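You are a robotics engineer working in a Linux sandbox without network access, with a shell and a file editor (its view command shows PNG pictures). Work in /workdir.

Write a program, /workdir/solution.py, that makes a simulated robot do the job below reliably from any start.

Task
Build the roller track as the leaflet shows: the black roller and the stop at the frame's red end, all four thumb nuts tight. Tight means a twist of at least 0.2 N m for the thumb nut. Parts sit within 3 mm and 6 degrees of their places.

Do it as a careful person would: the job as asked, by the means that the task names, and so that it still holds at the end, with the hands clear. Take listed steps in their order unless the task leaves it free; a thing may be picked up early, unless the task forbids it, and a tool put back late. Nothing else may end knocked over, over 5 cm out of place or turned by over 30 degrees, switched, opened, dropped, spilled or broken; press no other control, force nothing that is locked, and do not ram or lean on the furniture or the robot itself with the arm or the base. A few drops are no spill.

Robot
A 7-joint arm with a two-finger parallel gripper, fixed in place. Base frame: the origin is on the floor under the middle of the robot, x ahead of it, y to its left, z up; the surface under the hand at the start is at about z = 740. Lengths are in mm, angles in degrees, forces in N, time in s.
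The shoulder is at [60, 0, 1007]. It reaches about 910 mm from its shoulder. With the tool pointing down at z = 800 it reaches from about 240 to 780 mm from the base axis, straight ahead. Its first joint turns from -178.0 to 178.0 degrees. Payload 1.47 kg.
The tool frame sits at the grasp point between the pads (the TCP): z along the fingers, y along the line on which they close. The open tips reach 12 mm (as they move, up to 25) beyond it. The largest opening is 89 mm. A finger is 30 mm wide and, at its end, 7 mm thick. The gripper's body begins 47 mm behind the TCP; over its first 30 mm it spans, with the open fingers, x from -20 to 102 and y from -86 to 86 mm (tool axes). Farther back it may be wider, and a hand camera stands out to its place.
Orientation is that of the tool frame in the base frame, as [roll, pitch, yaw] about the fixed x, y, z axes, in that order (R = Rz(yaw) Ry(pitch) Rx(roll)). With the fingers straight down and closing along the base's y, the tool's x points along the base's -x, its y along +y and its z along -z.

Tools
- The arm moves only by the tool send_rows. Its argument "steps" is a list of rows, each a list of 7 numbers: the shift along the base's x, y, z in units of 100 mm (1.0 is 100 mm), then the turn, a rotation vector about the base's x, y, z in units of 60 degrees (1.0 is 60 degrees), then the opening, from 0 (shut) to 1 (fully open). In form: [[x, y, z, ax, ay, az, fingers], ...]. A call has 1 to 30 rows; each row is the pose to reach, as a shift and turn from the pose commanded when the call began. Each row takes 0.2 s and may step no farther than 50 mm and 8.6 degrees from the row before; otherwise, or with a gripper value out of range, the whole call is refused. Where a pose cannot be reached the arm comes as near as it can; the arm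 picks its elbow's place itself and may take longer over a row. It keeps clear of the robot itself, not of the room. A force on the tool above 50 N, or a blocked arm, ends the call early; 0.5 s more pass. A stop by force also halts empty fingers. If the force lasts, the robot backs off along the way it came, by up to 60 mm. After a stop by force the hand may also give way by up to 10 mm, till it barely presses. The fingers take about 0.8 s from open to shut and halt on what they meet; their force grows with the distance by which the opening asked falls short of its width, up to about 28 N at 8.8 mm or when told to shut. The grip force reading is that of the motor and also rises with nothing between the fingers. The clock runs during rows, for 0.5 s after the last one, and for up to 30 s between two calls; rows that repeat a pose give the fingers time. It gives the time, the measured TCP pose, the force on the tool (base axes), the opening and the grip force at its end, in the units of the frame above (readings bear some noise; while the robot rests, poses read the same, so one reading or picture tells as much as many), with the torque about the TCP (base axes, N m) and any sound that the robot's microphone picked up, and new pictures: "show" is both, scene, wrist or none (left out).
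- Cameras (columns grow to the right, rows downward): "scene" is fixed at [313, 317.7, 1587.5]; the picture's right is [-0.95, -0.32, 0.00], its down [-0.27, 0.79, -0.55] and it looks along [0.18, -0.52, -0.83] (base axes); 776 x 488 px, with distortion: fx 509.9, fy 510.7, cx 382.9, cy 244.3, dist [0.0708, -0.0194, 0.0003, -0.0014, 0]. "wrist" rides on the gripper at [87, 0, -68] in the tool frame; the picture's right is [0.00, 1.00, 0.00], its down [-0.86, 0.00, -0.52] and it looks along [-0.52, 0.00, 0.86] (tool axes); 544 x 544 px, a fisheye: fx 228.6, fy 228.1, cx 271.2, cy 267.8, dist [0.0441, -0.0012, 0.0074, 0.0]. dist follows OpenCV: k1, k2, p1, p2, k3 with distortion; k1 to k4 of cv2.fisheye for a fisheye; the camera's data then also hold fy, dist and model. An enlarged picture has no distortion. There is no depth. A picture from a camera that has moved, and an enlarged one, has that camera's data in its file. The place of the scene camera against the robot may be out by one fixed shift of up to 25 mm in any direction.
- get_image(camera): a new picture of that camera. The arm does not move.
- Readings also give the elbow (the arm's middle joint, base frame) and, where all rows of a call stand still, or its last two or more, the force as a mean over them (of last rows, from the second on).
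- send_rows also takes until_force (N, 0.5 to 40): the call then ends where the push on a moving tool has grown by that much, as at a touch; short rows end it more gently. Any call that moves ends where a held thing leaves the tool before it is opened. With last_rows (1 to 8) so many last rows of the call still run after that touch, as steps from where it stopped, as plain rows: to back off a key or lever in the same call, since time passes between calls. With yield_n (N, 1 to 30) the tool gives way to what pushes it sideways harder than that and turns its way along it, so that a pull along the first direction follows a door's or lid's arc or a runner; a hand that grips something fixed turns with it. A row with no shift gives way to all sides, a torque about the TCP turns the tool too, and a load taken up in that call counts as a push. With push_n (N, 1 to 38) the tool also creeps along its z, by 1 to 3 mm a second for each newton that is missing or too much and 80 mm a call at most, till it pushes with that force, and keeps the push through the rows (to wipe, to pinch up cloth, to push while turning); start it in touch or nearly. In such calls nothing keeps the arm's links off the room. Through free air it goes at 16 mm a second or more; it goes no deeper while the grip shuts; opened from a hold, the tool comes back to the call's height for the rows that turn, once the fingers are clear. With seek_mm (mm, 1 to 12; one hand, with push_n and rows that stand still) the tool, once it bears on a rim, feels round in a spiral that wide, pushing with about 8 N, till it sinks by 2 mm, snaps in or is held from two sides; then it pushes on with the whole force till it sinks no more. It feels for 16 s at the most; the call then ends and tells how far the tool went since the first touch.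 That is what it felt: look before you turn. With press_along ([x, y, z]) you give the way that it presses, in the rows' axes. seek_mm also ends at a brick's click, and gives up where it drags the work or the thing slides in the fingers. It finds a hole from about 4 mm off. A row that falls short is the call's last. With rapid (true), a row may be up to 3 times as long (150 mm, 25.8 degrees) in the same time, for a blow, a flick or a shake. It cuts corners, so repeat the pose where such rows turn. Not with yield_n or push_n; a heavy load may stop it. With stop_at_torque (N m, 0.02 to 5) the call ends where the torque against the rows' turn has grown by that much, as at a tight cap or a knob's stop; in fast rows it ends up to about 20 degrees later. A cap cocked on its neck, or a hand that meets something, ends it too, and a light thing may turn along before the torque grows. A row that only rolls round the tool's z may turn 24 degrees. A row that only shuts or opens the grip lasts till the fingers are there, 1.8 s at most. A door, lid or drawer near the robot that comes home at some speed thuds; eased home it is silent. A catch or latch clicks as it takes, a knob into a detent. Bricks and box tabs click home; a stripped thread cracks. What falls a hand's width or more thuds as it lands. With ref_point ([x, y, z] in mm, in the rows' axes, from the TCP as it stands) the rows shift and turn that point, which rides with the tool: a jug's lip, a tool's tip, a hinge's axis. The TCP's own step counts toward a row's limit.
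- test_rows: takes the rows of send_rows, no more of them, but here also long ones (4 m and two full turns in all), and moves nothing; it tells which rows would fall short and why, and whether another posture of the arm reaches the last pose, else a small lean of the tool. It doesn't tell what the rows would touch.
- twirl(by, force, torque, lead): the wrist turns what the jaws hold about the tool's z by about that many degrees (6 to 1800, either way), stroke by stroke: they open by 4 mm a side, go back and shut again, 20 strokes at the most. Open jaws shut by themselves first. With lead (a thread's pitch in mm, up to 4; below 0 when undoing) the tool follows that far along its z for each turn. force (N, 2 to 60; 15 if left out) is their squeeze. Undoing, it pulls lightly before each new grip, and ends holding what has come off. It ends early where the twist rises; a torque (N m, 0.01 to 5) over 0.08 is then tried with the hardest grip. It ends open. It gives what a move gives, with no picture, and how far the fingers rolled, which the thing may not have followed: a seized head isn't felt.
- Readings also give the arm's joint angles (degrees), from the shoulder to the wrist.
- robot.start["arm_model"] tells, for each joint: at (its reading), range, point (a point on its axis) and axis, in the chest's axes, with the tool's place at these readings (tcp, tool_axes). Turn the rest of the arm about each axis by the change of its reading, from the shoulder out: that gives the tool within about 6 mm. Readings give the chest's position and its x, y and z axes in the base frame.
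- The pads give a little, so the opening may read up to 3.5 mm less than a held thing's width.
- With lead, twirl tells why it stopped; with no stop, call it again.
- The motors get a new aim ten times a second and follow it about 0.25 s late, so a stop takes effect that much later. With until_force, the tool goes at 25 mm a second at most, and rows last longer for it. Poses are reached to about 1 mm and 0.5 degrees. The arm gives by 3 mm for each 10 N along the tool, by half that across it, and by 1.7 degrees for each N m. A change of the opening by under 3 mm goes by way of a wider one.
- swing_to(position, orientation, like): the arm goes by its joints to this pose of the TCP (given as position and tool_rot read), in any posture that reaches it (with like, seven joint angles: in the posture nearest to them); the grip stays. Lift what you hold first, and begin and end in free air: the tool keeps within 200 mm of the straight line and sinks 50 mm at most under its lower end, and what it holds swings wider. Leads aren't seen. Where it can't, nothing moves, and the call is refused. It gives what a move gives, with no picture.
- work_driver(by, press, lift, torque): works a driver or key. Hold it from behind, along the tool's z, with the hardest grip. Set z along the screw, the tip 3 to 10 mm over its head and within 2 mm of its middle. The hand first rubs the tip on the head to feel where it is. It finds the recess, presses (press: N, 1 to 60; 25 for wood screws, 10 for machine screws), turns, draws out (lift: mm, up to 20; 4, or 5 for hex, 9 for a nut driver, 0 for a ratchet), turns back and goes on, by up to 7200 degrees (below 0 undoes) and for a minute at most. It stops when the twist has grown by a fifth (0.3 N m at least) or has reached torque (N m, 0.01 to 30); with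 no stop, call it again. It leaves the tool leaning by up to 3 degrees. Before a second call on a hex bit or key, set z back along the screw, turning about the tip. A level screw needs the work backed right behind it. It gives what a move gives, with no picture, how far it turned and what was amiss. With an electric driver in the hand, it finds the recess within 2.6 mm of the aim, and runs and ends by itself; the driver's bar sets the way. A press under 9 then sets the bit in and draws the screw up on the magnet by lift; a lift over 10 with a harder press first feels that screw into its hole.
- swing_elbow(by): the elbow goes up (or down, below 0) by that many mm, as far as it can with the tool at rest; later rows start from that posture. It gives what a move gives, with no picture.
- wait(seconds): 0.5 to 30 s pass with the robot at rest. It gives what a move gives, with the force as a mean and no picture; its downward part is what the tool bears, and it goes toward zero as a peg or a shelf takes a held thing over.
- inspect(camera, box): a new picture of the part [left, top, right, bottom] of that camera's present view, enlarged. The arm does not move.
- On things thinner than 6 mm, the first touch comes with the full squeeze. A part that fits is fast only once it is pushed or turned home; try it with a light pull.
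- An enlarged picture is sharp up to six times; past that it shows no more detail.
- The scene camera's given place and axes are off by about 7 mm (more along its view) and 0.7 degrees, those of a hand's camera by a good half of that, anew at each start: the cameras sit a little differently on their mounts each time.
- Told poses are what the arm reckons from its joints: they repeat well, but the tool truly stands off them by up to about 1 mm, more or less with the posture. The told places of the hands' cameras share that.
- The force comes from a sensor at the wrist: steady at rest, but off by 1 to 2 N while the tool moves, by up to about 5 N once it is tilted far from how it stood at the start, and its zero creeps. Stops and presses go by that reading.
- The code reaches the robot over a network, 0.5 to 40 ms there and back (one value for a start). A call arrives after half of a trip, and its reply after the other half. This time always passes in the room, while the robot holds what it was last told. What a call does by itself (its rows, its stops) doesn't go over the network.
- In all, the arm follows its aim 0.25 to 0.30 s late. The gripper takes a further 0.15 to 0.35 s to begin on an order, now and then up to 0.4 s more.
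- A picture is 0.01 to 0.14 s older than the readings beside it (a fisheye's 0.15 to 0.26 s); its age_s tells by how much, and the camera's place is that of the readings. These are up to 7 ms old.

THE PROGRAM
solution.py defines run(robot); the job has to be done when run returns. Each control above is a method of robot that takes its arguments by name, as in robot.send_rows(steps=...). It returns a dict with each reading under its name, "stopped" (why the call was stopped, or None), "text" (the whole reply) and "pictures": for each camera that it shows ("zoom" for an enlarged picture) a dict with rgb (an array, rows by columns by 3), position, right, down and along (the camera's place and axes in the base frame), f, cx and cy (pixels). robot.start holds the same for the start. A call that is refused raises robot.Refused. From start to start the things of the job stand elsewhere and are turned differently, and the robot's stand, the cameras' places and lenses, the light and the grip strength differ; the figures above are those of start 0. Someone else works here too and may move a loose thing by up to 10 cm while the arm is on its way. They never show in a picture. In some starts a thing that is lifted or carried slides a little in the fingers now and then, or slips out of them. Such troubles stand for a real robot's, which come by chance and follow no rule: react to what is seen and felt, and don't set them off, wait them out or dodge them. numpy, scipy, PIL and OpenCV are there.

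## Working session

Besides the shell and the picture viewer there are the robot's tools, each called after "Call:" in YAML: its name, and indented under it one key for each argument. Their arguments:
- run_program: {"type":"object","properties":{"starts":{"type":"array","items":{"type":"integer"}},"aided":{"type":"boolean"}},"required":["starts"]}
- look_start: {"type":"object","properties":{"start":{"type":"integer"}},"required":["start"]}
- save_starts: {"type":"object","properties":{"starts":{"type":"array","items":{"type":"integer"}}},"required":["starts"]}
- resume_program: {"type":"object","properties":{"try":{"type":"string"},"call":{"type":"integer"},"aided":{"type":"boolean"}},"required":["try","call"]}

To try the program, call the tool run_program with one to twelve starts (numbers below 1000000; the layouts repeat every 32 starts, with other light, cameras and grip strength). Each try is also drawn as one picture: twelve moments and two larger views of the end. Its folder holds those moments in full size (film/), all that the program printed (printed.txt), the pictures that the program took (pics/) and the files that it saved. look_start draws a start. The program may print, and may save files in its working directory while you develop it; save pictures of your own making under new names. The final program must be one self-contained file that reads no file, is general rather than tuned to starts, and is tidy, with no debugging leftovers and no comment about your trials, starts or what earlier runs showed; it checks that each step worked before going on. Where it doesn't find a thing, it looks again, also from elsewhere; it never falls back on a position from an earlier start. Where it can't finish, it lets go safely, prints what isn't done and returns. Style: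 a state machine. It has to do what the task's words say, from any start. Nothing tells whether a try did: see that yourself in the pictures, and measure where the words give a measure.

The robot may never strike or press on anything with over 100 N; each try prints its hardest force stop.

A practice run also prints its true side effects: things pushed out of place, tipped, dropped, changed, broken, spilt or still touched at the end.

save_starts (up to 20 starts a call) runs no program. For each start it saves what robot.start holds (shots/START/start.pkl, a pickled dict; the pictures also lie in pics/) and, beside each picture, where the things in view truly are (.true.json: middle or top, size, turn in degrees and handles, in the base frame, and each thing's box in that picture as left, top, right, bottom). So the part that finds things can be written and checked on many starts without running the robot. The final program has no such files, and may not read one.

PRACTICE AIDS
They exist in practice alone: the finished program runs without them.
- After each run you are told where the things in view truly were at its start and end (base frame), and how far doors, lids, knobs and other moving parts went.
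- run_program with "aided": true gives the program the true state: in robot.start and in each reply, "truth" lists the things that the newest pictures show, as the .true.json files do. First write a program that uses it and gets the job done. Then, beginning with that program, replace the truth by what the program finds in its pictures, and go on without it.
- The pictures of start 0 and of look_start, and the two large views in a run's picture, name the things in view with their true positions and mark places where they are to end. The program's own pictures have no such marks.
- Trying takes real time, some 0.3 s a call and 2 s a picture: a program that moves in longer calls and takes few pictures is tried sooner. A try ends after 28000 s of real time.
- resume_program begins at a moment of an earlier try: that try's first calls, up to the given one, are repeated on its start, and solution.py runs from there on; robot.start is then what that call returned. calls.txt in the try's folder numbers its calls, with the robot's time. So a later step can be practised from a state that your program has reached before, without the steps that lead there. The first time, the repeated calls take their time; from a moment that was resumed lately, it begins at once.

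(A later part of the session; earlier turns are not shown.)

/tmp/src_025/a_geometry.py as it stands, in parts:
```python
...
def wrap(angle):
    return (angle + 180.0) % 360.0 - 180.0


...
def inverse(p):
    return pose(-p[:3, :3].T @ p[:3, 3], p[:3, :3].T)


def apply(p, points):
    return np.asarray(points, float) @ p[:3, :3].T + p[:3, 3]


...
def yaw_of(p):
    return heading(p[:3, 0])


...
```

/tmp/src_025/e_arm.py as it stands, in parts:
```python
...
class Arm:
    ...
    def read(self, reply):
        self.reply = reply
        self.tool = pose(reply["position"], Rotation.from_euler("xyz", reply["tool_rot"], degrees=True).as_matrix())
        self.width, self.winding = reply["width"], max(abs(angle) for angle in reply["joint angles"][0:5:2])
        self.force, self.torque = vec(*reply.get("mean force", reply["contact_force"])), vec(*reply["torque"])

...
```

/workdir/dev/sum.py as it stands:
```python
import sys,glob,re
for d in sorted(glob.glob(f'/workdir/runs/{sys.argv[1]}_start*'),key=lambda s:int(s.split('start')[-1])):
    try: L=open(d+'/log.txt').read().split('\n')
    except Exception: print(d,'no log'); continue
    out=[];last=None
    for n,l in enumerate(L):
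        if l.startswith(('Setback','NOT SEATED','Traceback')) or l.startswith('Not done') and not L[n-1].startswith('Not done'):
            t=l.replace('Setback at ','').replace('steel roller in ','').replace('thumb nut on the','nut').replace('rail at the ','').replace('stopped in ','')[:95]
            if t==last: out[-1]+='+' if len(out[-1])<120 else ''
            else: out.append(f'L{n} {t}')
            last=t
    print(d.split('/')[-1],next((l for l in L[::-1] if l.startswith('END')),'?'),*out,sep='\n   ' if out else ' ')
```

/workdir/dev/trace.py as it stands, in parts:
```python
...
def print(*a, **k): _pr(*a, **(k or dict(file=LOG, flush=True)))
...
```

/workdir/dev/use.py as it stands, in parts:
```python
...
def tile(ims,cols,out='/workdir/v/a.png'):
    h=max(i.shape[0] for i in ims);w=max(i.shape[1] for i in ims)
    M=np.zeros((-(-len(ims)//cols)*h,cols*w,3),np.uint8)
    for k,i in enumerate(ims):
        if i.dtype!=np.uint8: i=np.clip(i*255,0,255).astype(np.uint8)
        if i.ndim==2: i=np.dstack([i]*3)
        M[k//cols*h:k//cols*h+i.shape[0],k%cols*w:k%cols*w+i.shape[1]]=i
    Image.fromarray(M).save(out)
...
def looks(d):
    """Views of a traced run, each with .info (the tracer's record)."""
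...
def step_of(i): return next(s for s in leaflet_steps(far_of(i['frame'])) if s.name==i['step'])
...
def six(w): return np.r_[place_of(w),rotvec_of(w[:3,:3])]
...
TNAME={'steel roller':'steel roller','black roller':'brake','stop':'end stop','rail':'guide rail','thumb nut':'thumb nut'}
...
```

```bash
cd /workdir; for s in 40 45 49; do ls -la --time-style=full-iso runs/026_start$s/ 2>/dev/null | head -12; tail -4 runs/026_start$s/log.txt | cut -c1-200; done; ls -l --time-style=full-iso runs/026_*/log.txt | awk '{print $7,$9}'; ps aux --sort=-%cpu | head -4 | cut -c1-150
```

```text
total 172
drwxr-xr-x   4 agent agent  4096 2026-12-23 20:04:11.841122503 +0000 .
drwxr-xr-x 108 agent agent  4096 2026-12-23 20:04:27.577123167 +0000 ..
drwxr-xr-x   2 agent agent  4096 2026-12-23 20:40:15.853213778 +0000 .link
-rw-r--r--   1 agent agent 11270 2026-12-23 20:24:21.137173509 +0000 log.txt
-rw-r--r--   1 agent agent 52915 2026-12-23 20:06:18.438275620 +0000 looks.pkl
drwxr-xr-x   2 agent agent  4096 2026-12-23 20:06:18.398106112 +0000 pics
-rw-r--r--   1 agent agent     0 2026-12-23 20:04:04.464064515 +0000 printed.txt
-rw-r--r--   1 agent agent 91005 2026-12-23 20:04:03.859382852 +0000 solution.py
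      fit track q0.93 s336 (493.4 -276.6 739.9 | -0.01 -0.01 -86.65) moved (-0.5 0.0 -0.1 | -0.01 -0.01 -0.03) 0.1s
      parts 0.3s slot0 slot1 slot2
      strays 7.3s slot0 slot1 slot2 S(534.5 -92.4 754.0 | 0.00 0.00 24.38)
== approach | steel roller in slot 3 
total 228
drwxr-xr-x   4 agent agent  4096 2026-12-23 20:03:46.461121433 +0000 .
drwxr-xr-x 108 agent agent  4096 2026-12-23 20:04:27.577123167 +0000 ..
drwxr-xr-x   2 agent agent  4096 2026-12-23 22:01:08.821915963 +0000 .link
-rw-r--r--   1 agent agent 20632 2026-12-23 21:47:38.673384297 +0000 log.txt
-rw-r--r--   1 agent agent 92524 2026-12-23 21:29:37.344074204 +0000 looks.pkl
drwxr-xr-x   2 agent agent  4096 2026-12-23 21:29:37.266445998 +0000 pics
-rw-r--r--   1 agent agent     0 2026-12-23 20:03:40.493121181 +0000 printed.txt
-rw-r--r--   1 agent agent 91005 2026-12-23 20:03:39.941507245 +0000 solution.py
      fit track q0.92 s477 (329.5 508.7 740.2 | -0.00 -0.00 2.19) moved (-0.6 0.1 0.2 | -0.00 -0.00 -0.05) 0.1s
      parts 0.3s S(147.8 529.1 756.6 | -0.00 3.76 106.95) S(138.3 400.1 750.5 | 0.00 -1.38 110.82)
      strays 7.2s S(147.8 529.1 756.6 | -0.00 3.76 106.95) S(138.3 400.1 750.5 | 0.00 -1.38 110.82) S(247.4 542.6 810.4 | 0.00 0.04 146.11)
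== approach | steel roller in slot 4 
total 2060
drwxr-xr-x   4 agent agent    4096 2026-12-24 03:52:09.738153385 +0000 .
drwxr-xr-x 108 agent agent    4096 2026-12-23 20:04:27.577123167 +0000 ..
-rw-r--r--   1 agent agent    6501 1970-01-01 00:00:00.000000000 +0000 calls.txt
drwxr-xr-x   2 agent agent    4096 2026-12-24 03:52:09.686153383 +0000 film
-rw-r--r--   1 agent agent 1598700 1970-01-01 00:00:00.000000000 +0000 film.png
-rw-r--r--   1 agent agent   63501 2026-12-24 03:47:43.422142152 +0000 log.txt
-rw-r--r--   1 agent agent  309722 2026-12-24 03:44:38.022834874 +0000 looks.pkl
drwxr-xr-x   2 agent agent   12288 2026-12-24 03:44:38.000604868 +0000 pics
-rw-r--r--   1 agent agent       0 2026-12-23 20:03:41.554011098 +0000 printed.txt
-rw-r--r--   1 agent agent   91005 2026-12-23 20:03:40.966296288 +0000 solution.py
  #298 LOOK 101
      fit track q0.79 s306 (590.8 280.7 740.1 | 0.01 -0.01 -41.61) moved (1.4 0.3 0.1 | 0.01 -0.01 -0.13) 0.1s
      parts 0.2s S(414.1 437.5 753.8 | 0.00 0.40 42.10) S(413.9 437.6 754.2 | -0.00 -0.61 -137.81)
      strays 1.8s S(414.1 437.5 753.8 | 0.00 0.40 42.10) S(413.9 437.6 754.2 | -0.00 -0.61 -137.81)
22:28:27.659949561 runs/026_start32/log.txt
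21:42:02.602096154 runs/026_start35/log.txt
22:32:18.936398712 runs/026_start36/log.txt
20:24:21.137173509 runs/026_start40/log.txt
21:27:38.789333688 runs/026_start41/log.txt
21:48:46.941387177 runs/026_start43/log.txt
21:47:38.673384297 runs/026_start45/log.txt
03:47:43.422142152 runs/026_start49/log.txt
20:47:17.341231555 runs/026_start50/log.txt
21:56:24.801406488 runs/026_start51/log.txt
23:14:09.810031358 runs/026_start53/log.txt
20:49:26.473237002 runs/026_start54/log.txt
USER       PID %CPU %MEM    VSZ   RSS TTY      STAT START   TIME COMMAND
root         1  0.3  0.3  65912 13796 ?        S<Ll Dec23   3:57 /process_api --firecracker-init --addr 0.0.0.0:2024 --max-ws-buffer-size 32768 --bloc
root      9411  0.1  0.0      0     0 ?        I    03:50   0:00 [kdamond.0]
```

```bash
cd /workdir && python3 dev/sum.py 026 | cut -c1-110; grep -c DROPPED runs/026_*/log.txt | tr '\n' ' '
```

```text
026_start32
   END 2300.3
   L68 slot 2: dropped for practice.
   L128 slot 3: row 8: the held thing left the tool; the commanded pose is now the measured one.
   L154 slot 3: dropped for practice.
   L211 slot 4: dropped for practice.
   L268 slot 5: the part is not to be seen in the fingers.
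   L320 slot 6: no part is in sight that the hand can take.
   L352 slot 6: dropped for practice.
   L375 slot 6: no part is in sight that the hand can take.
   L431 black roller in slot 7: dropped for practice.
   L519 far rail: dropped for practice.
   L611 nut far red end: dropped for practice.
   L726 nut far plain end: dropped for practice.
   L834 nut near red end: no part is in sight that the hand can take.
   L932 nut near red end: no such part was found within reach.
   L1033 nut near red end: no part is in sight that the hand can take.
   L1106 nut near red end: the arm fell short.+++
   L1189 Not done: nut near red end.
026_start35
   END 1879.7
   L37 slot 1: row 3: the held thing left the tool; the commanded pose is now the measured one.
   L179 slot 5: dropped for practice.
   L270 black roller in slot 7: dropped for practice.
   L319 stop in slot 8: the fingers didn't close on the part.
   L401 near rail: dropped for practice.
   L752 nut near plain end: dropped for practice.
   L767 nut near plain end: no part is in sight that the hand can take.+++
   L855 nut near plain end: the part doesn't stay in one place.
   L883 nut near plain end: no part is in sight that the hand can take.++++
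026_start36
   END 1520.2
   L37 slot 1: row 2: the held thing left the tool; the commanded pose is now the measured one.
   L59 slot 1: dropped for practice.
   L104 slot 1: the part doesn't sit in its place.
   L204 slot 3: dropped for practice.
   L226 slot 3: row 7: the held thing left the tool; the commanded pose is now the measured one.
   L313 slot 5: the part is not to be seen in the fingers.
   L443 stop in slot 8: the part doesn't go onto its seat.
   L484 far rail: dropped for practice.
   L543 near rail: dropped for practice.
   L597 nut far red end: dropped for practice.
   L830 nut near red end: dropped for practice.
   L961 nut near plain end: dropped for practice.
026_start40
   ?
   L98 slot 3: dropped for practice.
026_start41
   END 1384.9
   L37 slot 1: row 10: the held thing left the tool; the commanded pose is now the measured one.
   L240 black roller in slot 7: dropped for practice.
   L323 far rail: dropped for practice.
   L375 near rail: no part is in sight that the hand can take.
   L397 near rail: dropped for practice.
   L427 near rail: the part doesn't stay in one place.++++
   L568 near rail: the fingers didn't close on the part.
   L598 near rail: the part doesn't stay in one place.+
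   L650 near rail: the fingers met something on the way to the part.
   L682 near rail: the part doesn't stay in one place.+
   L717 Not done: near rail.
026_start43
   END 2073.6
   L128 slot 4: dropped for practice.
   L301 far rail: dropped for practice.
   L352 near rail: row 9: the held thing left the tool; the commanded pose is now the measured one.
   L374 near rail: dropped for practice.
   L430 nut far red end: dropped for practice.
   L579 nut far plain end: dropped for practice.
   L770 nut near plain end: no part is in sight that the hand can take.
   L807 nut near plain end: the arm fell short.
   L822 nut near plain end: no part is in sight that the hand can take.
   L859 nut near plain end: the arm fell short.+
   L907 nut near plain end: no part is in sight that the hand can take.
   L934 nut near plain end: the arm fell short.+++++
   L1186 nut near plain end: no such part was found within reach.
026_start45
   ?
   L38 slot 1: dropped for practice.
   L126 slot 3: dropped for practice.
   L192 slot 4: dropped for practice.
026_start49
   ?
   L68 slot 2: dropped for practice.
   L212 slot 6: dropped for practice.
   L265 black roller in slot 7: dropped for practice.
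   L363 black roller in slot 7: no such part was found within reach.
   L405 black roller in slot 7: the arm fell short.++++
026_start50
   END 1114.0
   L158 slot 5: dropped for practice.
   L241 black roller in slot 7: dropped for practice.
   L324 far rail: dropped for practice.
   L495 nut far plain end: dropped for practice.
026_start51
   END 1791.7
   L68 slot 2: dropped for practice.
   L132 slot 3: dropped for practice.
   L249 slot 6: dropped for practice.
   L362 far rail: dropped for practice.
   L395 far rail: no part is in sight that the hand can take.
   L432 far rail: the part doesn't stay in one place.
   L466 far rail: no part is in sight that the hand can take.+
   L528 far rail: the part doesn't stay in one place.
   L562 far rail: no part is in sight that the hand can take.++
   L658 far rail: the part doesn't stay in one place.
   L691 far rail: no part is in sight that the hand can take.
   L723 far rail: the part doesn't stay in one place.+
   L769 Not done: far rail.
026_start53
   END 1361.6
   L68 slot 2: dropped for practice.
   L125 slot 3: dropped for practice.
   L227 slot 6: no part is in sight that the hand can take.+++
   L360 slot 6: no such part was found within reach.+
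   L455 Not done: slot 6.
026_start54
   END 1079.8
   L98 slot 3: dropped for practice.
   L185 slot 5: dropped for practice.
   L232 slot 6: no part is in sight that the hand can take.
   L288 black roller in slot 7: dropped for practice.
   L370 far rail: dropped for practice.
   L432 near rail: dropped for practice.
runs/026_start32/log.txt:8 runs/026_start35/log.txt:4 runs/026_start36/log.txt:8 runs/026_start40/log.txt:1 runs/026_start41/log.txt:3 runs/026_start43/log.txt:5 runs/026_start45/log.txt:3 runs/026_start49/log.txt:3 runs/026_start50/log.txt:4 runs/026_start51/log.txt:4 runs/026_start53/log.txt:2 runs/026_start54/log.txt:5 
```

```bash
cd /workdir && sed -n 262,318p runs/026_start32/log.txt | grep -v "^  #.* t[0-9]" | cut -c1-230; echo ------; sed -n 305,345p runs/026_start36/log.txt | grep -v "^  #.* t[0-9]" | cut -c1-230
```

```text
== align | steel roller in slot 5 held (0.0 0.0 12.9 | 180.00 0.00 0.00)
  #145 LOOK 36
      held STEEL_ROLLER q0.17 s-15 (467.0 -281.1 806.4 | 0.00 9.29 -3.00) moved (5.0 -0.0 -0.5 | 0.00 9.49 0.00) 1.4s
!! SETBACK the part is not to be seen in the fingers
Setback at steel roller in slot 5: the part is not to be seen in the fingers.
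== recover | steel roller in slot 5 held (0.0 0.0 12.9 | 180.00 0.00 0.00)
== hunt | steel roller in slot 5 
  #149 LOOK 37
      fit track q0.94 s524 (464.2 -257.5 740.1 | -0.01 0.01 -93.09) moved (-1.3 0.5 0.1 | -0.01 0.01 -0.02) 0.1s
      parts 0.3s slot0
      strays 3.0s slot0
  #151 LOOK 38
      fit track q0.93 s487 (464.0 -257.5 740.0 | 0.01 0.07 -93.08) moved (0.0 -0.2 0.0 | 0.01 0.07 0.01) 0.1s
      parts 0.3s slot0
      strays 6.0s slot0
  #153 LOOK 39
      fit track q0.81 s378 (463.6 -257.7 739.9 | -0.01 0.04 -93.06) moved (0.2 -0.4 -0.1 | -0.01 0.04 0.02) 0.1s
      parts 0.3s slot0
      strays 4.7s slot0
== approach | steel roller in slot 5 
  #155 LOOK 40
      parts 0.4s slot0
== take | steel roller in slot 5 
== align | steel roller in slot 5 held (0.0 0.0 12.9 | 180.00 0.00 0.00)
  #161 LOOK 41
      held STEEL_ROLLER q0.75 s56 (461.5 -279.6 806.7 | -0.20 0.20 -3.00) moved (-0.8 0.1 0.0 | -0.00 0.00 -0.00) 0.1s
      fit track q0.74 s175 (463.7 -257.6 740.0 | -0.01 0.02 -93.06) moved (-0.1 0.1 -0.0 | -0.01 0.02 -0.00) 0.1s
== insert | steel roller in slot 5 held (0.8 -0.1 12.9 | -180.00 -0.00 0.00)
== release | steel roller in slot 5 held (0.8 -0.1 12.9 | -180.00 -0.00 0.00)
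== check | steel roller in slot 5 
  #167 LOOK 42
  #169 LOOK 43
      fit track q0.93 s340 (463.5 -257.6 739.7 | -0.01 -0.00 -93.11) moved (-0.0 -0.2 -0.3 | -0.01 -0.00 -0.05) 0.1s
      fit track q0.87 s340 (463.5 -257.1 740.1 | -0.01 0.01 -93.09) moved (-0.5 0.0 0.1 | -0.01 0.01 0.01) 0.1s
      fit STEEL_ROLLER q0.79 s94 (21.8 2.4 42.0 | -0.00 -0.91 90.55) moved (2.4 0.2 1.0 | -0.00 -0.91 0.55) 0.1s
      fit STEEL_ROLLER q0.76 s88 (21.9 2.2 43.0 | 0.01 -0.30 90.26) moved (2.5 0.1 -3.8 | -0.01 -4.83 0.26) 0.1s
      fit STEEL_ROLLER q0.70 s75 (21.6 1.8 43.9 | -0.04 -1.73 90.76) moved (1.6 0.4 -3.3 | 0.02 2.80 0.76) 0.1s
------
== align | steel roller in slot 5 held (0.0 0.0 12.9 | 180.00 0.00 0.00)
DROPPED steel roller in slot 5 row 4
  #167 LOOK 42
      held STEEL_ROLLER q0.00 s0 (542.5 -321.6 806.6 | -0.10 0.10 -0.80) moved (0.0 0.0 0.0 | 0.00 0.00 0.00) 0.8s
!! SETBACK the part is not to be seen in the fingers
Setback at steel roller in slot 5: the part is not to be seen in the fingers.
== recover | steel roller in slot 5 held (0.0 0.0 12.9 | 180.00 0.00 0.00)
== hunt | steel roller in slot 5 
  #171 LOOK 43
      fit track q0.96 s525 (542.7 -299.5 739.9 | -0.03 0.00 -90.94) moved (-0.6 -0.2 -0.1 | -0.03 0.00 -0.08) 0.1s
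      parts 0.3s S(561.3 -122.5 750.1 | 0.00 7.51 7.63)
      strays 5.7s S(561.3 -122.5 750.1 | 0.00 7.51 7.63) S(546.5 -279.2 775.5 | 0.00 -24.30 -0.72)
== approach | steel roller in slot 5 
  #173 LOOK 44
      parts 2.8s S(561.3 -122.5 750.1 | 0.00 7.51 7.63) S(542.3 -278.7 789.1 | 0.00 -1.06 -1.04)
  #175 LOOK 45
      parts 2.4s S(561.3 -122.5 750.1 | 0.00 7.51 7.63) S(542.8 -278.2 790.6 | -0.00 3.87 -0.76) slot4
== take | steel roller in slot 5 
== align | steel roller in slot 5 held (0.0 0.0 12.9 | 180.00 0.00 0.00)
  #181 LOOK 46
      held STEEL_ROLLER q0.82 s67 (543.1 -321.3 800.6 | 0.01 -0.87 -1.14) moved (1.0 -0.5 -6.5 | 0.01 -1.07 0.06) 3.8s
      fit track q0.89 s201 (543.2 -300.2 740.3 | -0.03 -0.00 -90.91) moved (0.6 0.4 0.3 | -0.03 -0.00 0.04) 0.1s
  #183 LOOK 47
      held STEEL_ROLLER q0.82 s65 (543.0 -322.4 806.6 | -0.20 -0.61 -1.14) moved (0.9 -0.2 -7.5 | -0.00 -1.31 0.06) 3.8s
      fit track q0.88 s239 (542.9 -299.8 739.9 | -0.03 0.00 -90.91) moved (-0.3 -0.3 -0.1 | -0.03 0.00 -0.01) 0.1s
== insert | steel roller in slot 5 held (-0.5 0.2 20.4 | -180.00 1.31 -0.06)
```

```bash
cd /workdir && cat > /tmp/t4.py <<'EOF'
exec(open('/workdir/dev/use.py').read())
ims=[]
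def first(r,step,state,nth=0):
    V=looks(r); return [v for v in V if step in v.info['step'] and v.info['state']==state][nth]
for r,step,state,n in [('026_start49','black','hunt',0),('026_start53','slot 6','hunt',0),('026_start40','slot 3','hunt',-1),('026_start41','near rail','hunt',1),('026_start51','far rail','hunt',0),('026_start43','near rail at the plain','hunt',0)]:
    v=first(r,step,state,n); ims.append(v.picture['rgb']); i=v.info; F=i['frame']
    for t in i['truth']:
        if TNAME[step_of(i).kind.name] in t['name']:
            q=apply(inverse(F),t['centre'])
            if abs(q[2]-41)>1.5 and abs(q[2]-69)>1.5: print(r,t['name'],q.round(),'yaw',round(wrap(t['yaw']-yaw_of(F))),'tilt',t['tilt'],'rack',six(inverse(F)@i['fixtures']['rack']).round()[[0,1,5]])
tile(ims,3)
EOF
timeout 100 python3 /tmp/t4.py
```

```text
026_start49 brake roller [-236.    1.   14.] yaw -6 tilt 173 rack [-342.  -37.  173.]
026_start53 steel roller [-242.   10.   14.] yaw 3 tilt 81 rack [-346.   45. -178.]
026_start40 steel roller [-183.   50.   14.] yaw 19 tilt 9 rack [-320.   77.  172.]
026_start40 steel roller [-313.  129.   23.] yaw 83 tilt 15 rack [-320.   77.  172.]
026_start40 steel roller [-306.  183.   23.] yaw 83 tilt 15 rack [-320.   77.  172.]
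026_start40 steel roller [-299.  236.   23.] yaw 83 tilt 15 rack [-320.   77.  172.]
026_start41 guide rail [233. -22.   3.] yaw 89 tilt 155 rack [-335.   11. -174.]
026_start41 guide rail [ 1. 92. 60.] yaw 0 tilt 0 rack [-335.   11. -174.]
026_start51 guide rail [-241.   58.    5.] yaw -105 tilt 161 rack [308.  79.  -1.]
026_start51 guide rail [-293.   56.   10.] yaw -89 tilt 0 rack [308.  79.  -1.]
026_start43 thumb nut [-85. -37.  54.] yaw 100 tilt 122 rack [-296.  -82.  175.]
```

View /workdir/v/a.png

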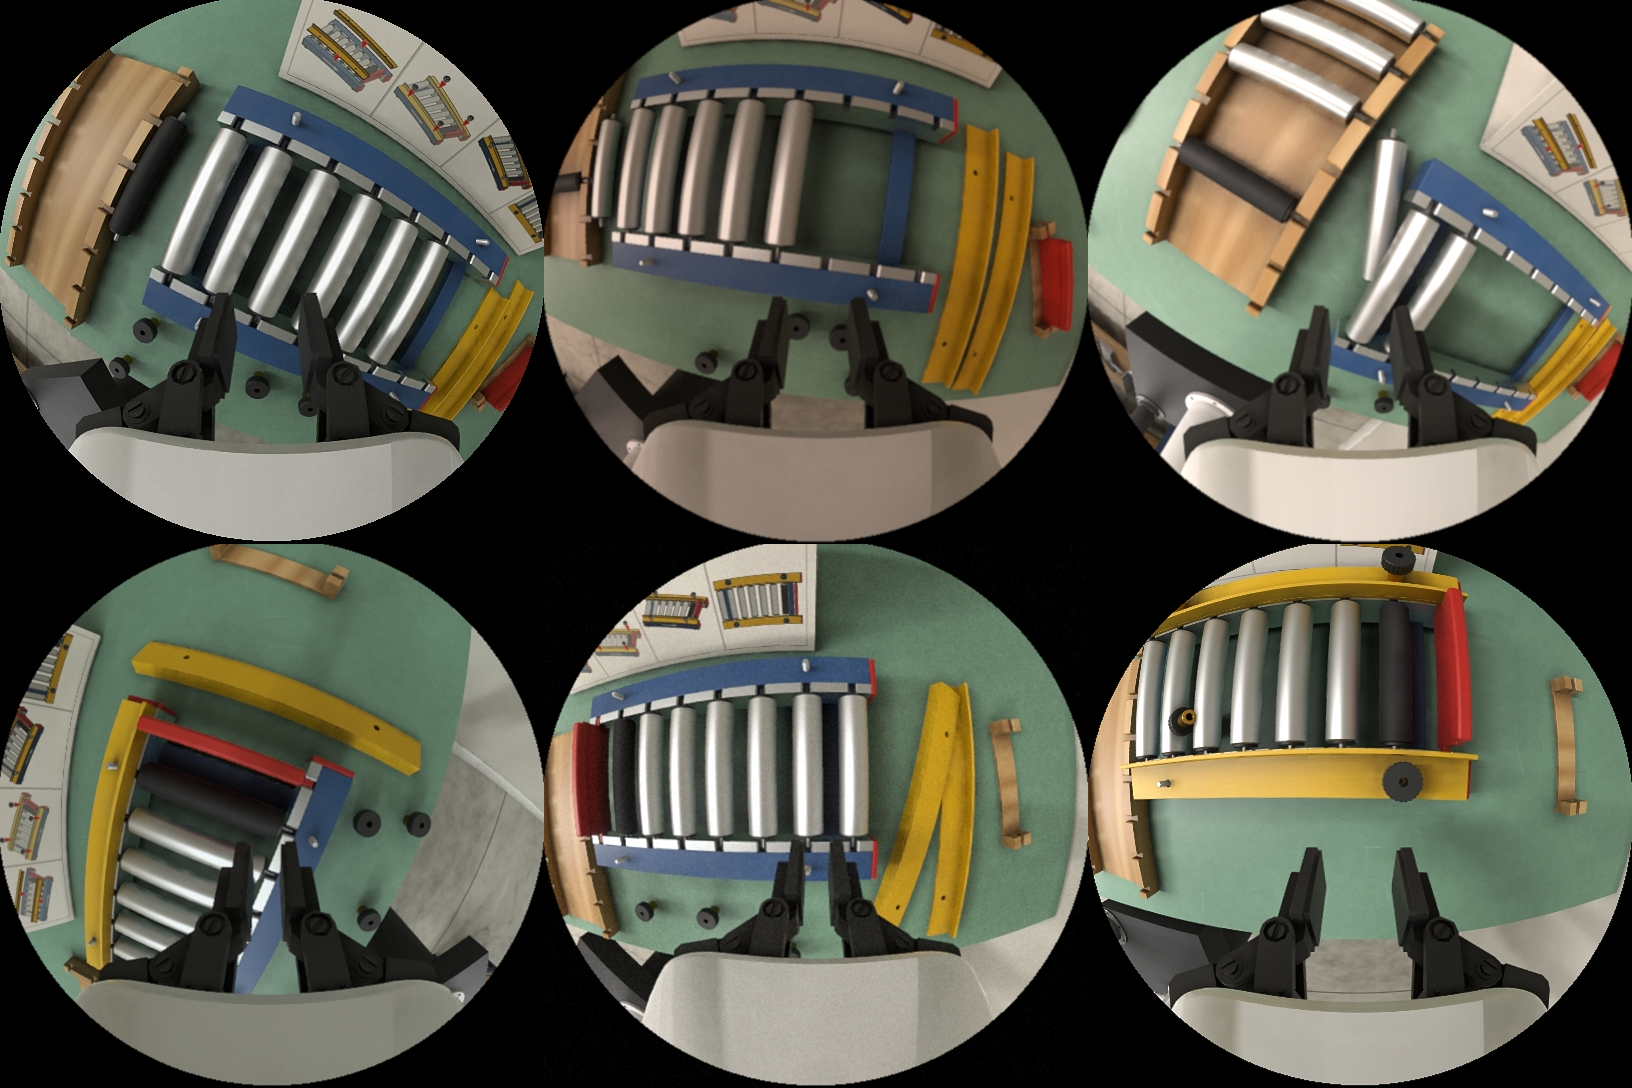

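```bash
cd /workdir; for f in "49 405" "43 807" "43 934" "32 1106"; do set -- $f; sed -n "$(($2-4)),$(($2-1))p" runs/026_start$1/log.txt | cut -c1-200; echo; done; sed -n 316,352p runs/026_start32/log.txt | grep -v "^  #.* t[0-9]" | grep -v "fit track" | cut -c1-200; sed -n 752,800p runs/026_start35/log.txt | grep -v "^  #.* t[0-9]" | grep -v "fit track" | cut -c1-200 | head -24
```

```text
      fit track q0.84 s360 (589.8 280.9 739.9 | -0.02 -0.01 -41.50) moved (0.6 0.1 -0.1 | -0.02 -0.01 0.07) 0.1s
      parts 0.2s S(413.8 437.5 753.1 | 0.00 0.63 41.78) S(413.8 437.6 754.0 | -0.00 -0.09 -138.28)
      strays 3.7s S(413.8 437.5 753.1 | 0.00 0.63 41.78) S(413.8 437.6 754.0 | -0.00 -0.09 -138.28)
  #202 t1145.9 n16  [ -41.9  256.  1004. ] [117.3  12.   -0.2] e [106.3 163.2 114. ] F [-0.8  0.9  0.6] T [-0.14 -0.13 -0.03] w 32.9 0.0 q [ 82 -57  21 154  23  71 -27] S269 STOP short 

      fit track q0.83 s278 (340.1 547.2 740.0 | -0.01 -0.00 -1.20) moved (-0.2 0.1 0.0 | -0.01 -0.00 0.04) 0.2s
      parts 0.3s
      strays 11.2s
  #516 t986.1 n12  [ -57.7  257.8 1013.1] [132.4  12.9   0.1] e [ 39.8  84.8 123.1] F [-0.2  0.5  0. ] T [-0.08 -0.04 -0.02] w 36.0 0.1 q [ 99 -51   9 152  14  68 -31] S279 STOP short 

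      fit track q0.54 s144 (340.7 547.0 739.8 | -0.02 -0.00 -1.26) moved (-0.4 0.1 -0.2 | -0.02 -0.00 -0.05) 0.3s
      parts 0.4s
      strays 17.3s
  #567 t1352.0 n11  [-41.7 233.5 906.3] [113.5   1.7   0.1] e [12.9 11.3 16.3] F [0.2 0.8 0. ] T [-0.1   0.02  0.  ] w 36.0 0.1 q [131 -45 -17 163 -14  60  12] S224 STOP short 

      parts 0.3s (76.5 -67.9 740.0 | -0.00 -0.00 -0.00)
      strays 15.4s (76.5 -67.9 740.0 | -0.00 -0.00 -0.00)
== approach | thumb nut on the near rail at the red end 
  #595 t2129.3 n34  [  91.4 -100.4  880.7] [44.  34.3 -0.2] e [ 18.9 -28.6  37.7] F [-0.2  0.9 -0.4] T [-0.07 -0.04 -0.05] w 41.9 0.2 q [ -55  -80  -59  170  -26   96 -107] S182 STOP short 

      fit STEEL_ROLLER q0.79 s94 (21.8 2.4 42.0 | -0.00 -0.91 90.55) moved (2.4 0.2 1.0 | -0.00 -0.91 0.55) 0.1s
      fit STEEL_ROLLER q0.76 s88 (21.9 2.2 43.0 | 0.01 -0.30 90.26) moved (2.5 0.1 -3.8 | -0.01 -4.83 0.26) 0.1s
      fit STEEL_ROLLER q0.70 s75 (21.6 1.8 43.9 | -0.04 -1.73 90.76) moved (1.6 0.4 -3.3 | 0.02 2.80 0.76) 0.1s
== approach | steel roller in slot 6 
!! SETBACK no part is in sight that the hand can take
Setback at steel roller in slot 6: no part is in sight that the hand can take.
== recover | steel roller in slot 6 
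== hunt | steel roller in slot 6 
  #173 LOOK 44
      parts 0.3s
      strays 5.9s
  #175 LOOK 45
      parts 0.3s
      strays 7.0s S(471.5 -281.1 754.0 | 0.00 0.00 177.00)
  #177 LOOK 46
      parts 2.2s S(462.6 -280.6 790.4 | -0.00 1.87 177.04)
== approach | steel roller in slot 6 
  #179 LOOK 47
      parts 2.3s S(464.5 -280.0 790.3 | -0.00 1.97 176.85)
== take | steel roller in slot 6 
== align | steel roller in slot 6 held (-0.0 0.0 12.9 | 180.00 0.00 180.00)
DROPPED steel roller in slot 6 row 0
!! SETBACK dropped for practice
!! SETBACK dropped for practice
Setback at thumb nut on the near rail at the plain end: dropped for practice.
== recover | thumb nut on the near rail at the plain end held (0.0 0.0 38.9 | 180.00 0.00 0.00)
== hunt | thumb nut on the near rail at the plain end 
  #496 LOOK 72
      parts 0.2s
      strays 12.0s S(498.6 412.7 807.8 | 2.61 43.80 108.40)
== approach | thumb nut on the near rail at the plain end 
  #498 LOOK 73
      parts 0.3s (504.2 381.9 740.0 | 0.00 -0.00 -0.01)
!! SETBACK no part is in sight that the hand can take
Setback at thumb nut on the near rail at the plain end: no part is in sight that the hand can take.
== recover | thumb nut on the near rail at the plain end 
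== hunt | thumb nut on the near rail at the plain end 
  #502 LOOK 74
      parts 0.2s (353.0 245.8 740.0 | -0.00 -0.00 0.00)
== approach | thumb nut on the near rail at the plain end 
  #504 LOOK 75
      parts 0.2s
      strays 15.1s
!! SETBACK no part is in sight that the hand can take
Setback at thumb nut on the near rail at the plain end: no part is in sight that the hand can take.
== recover | thumb nut on the near rail at the plain end 
== hunt | thumb nut on the near rail at the plain end 
```

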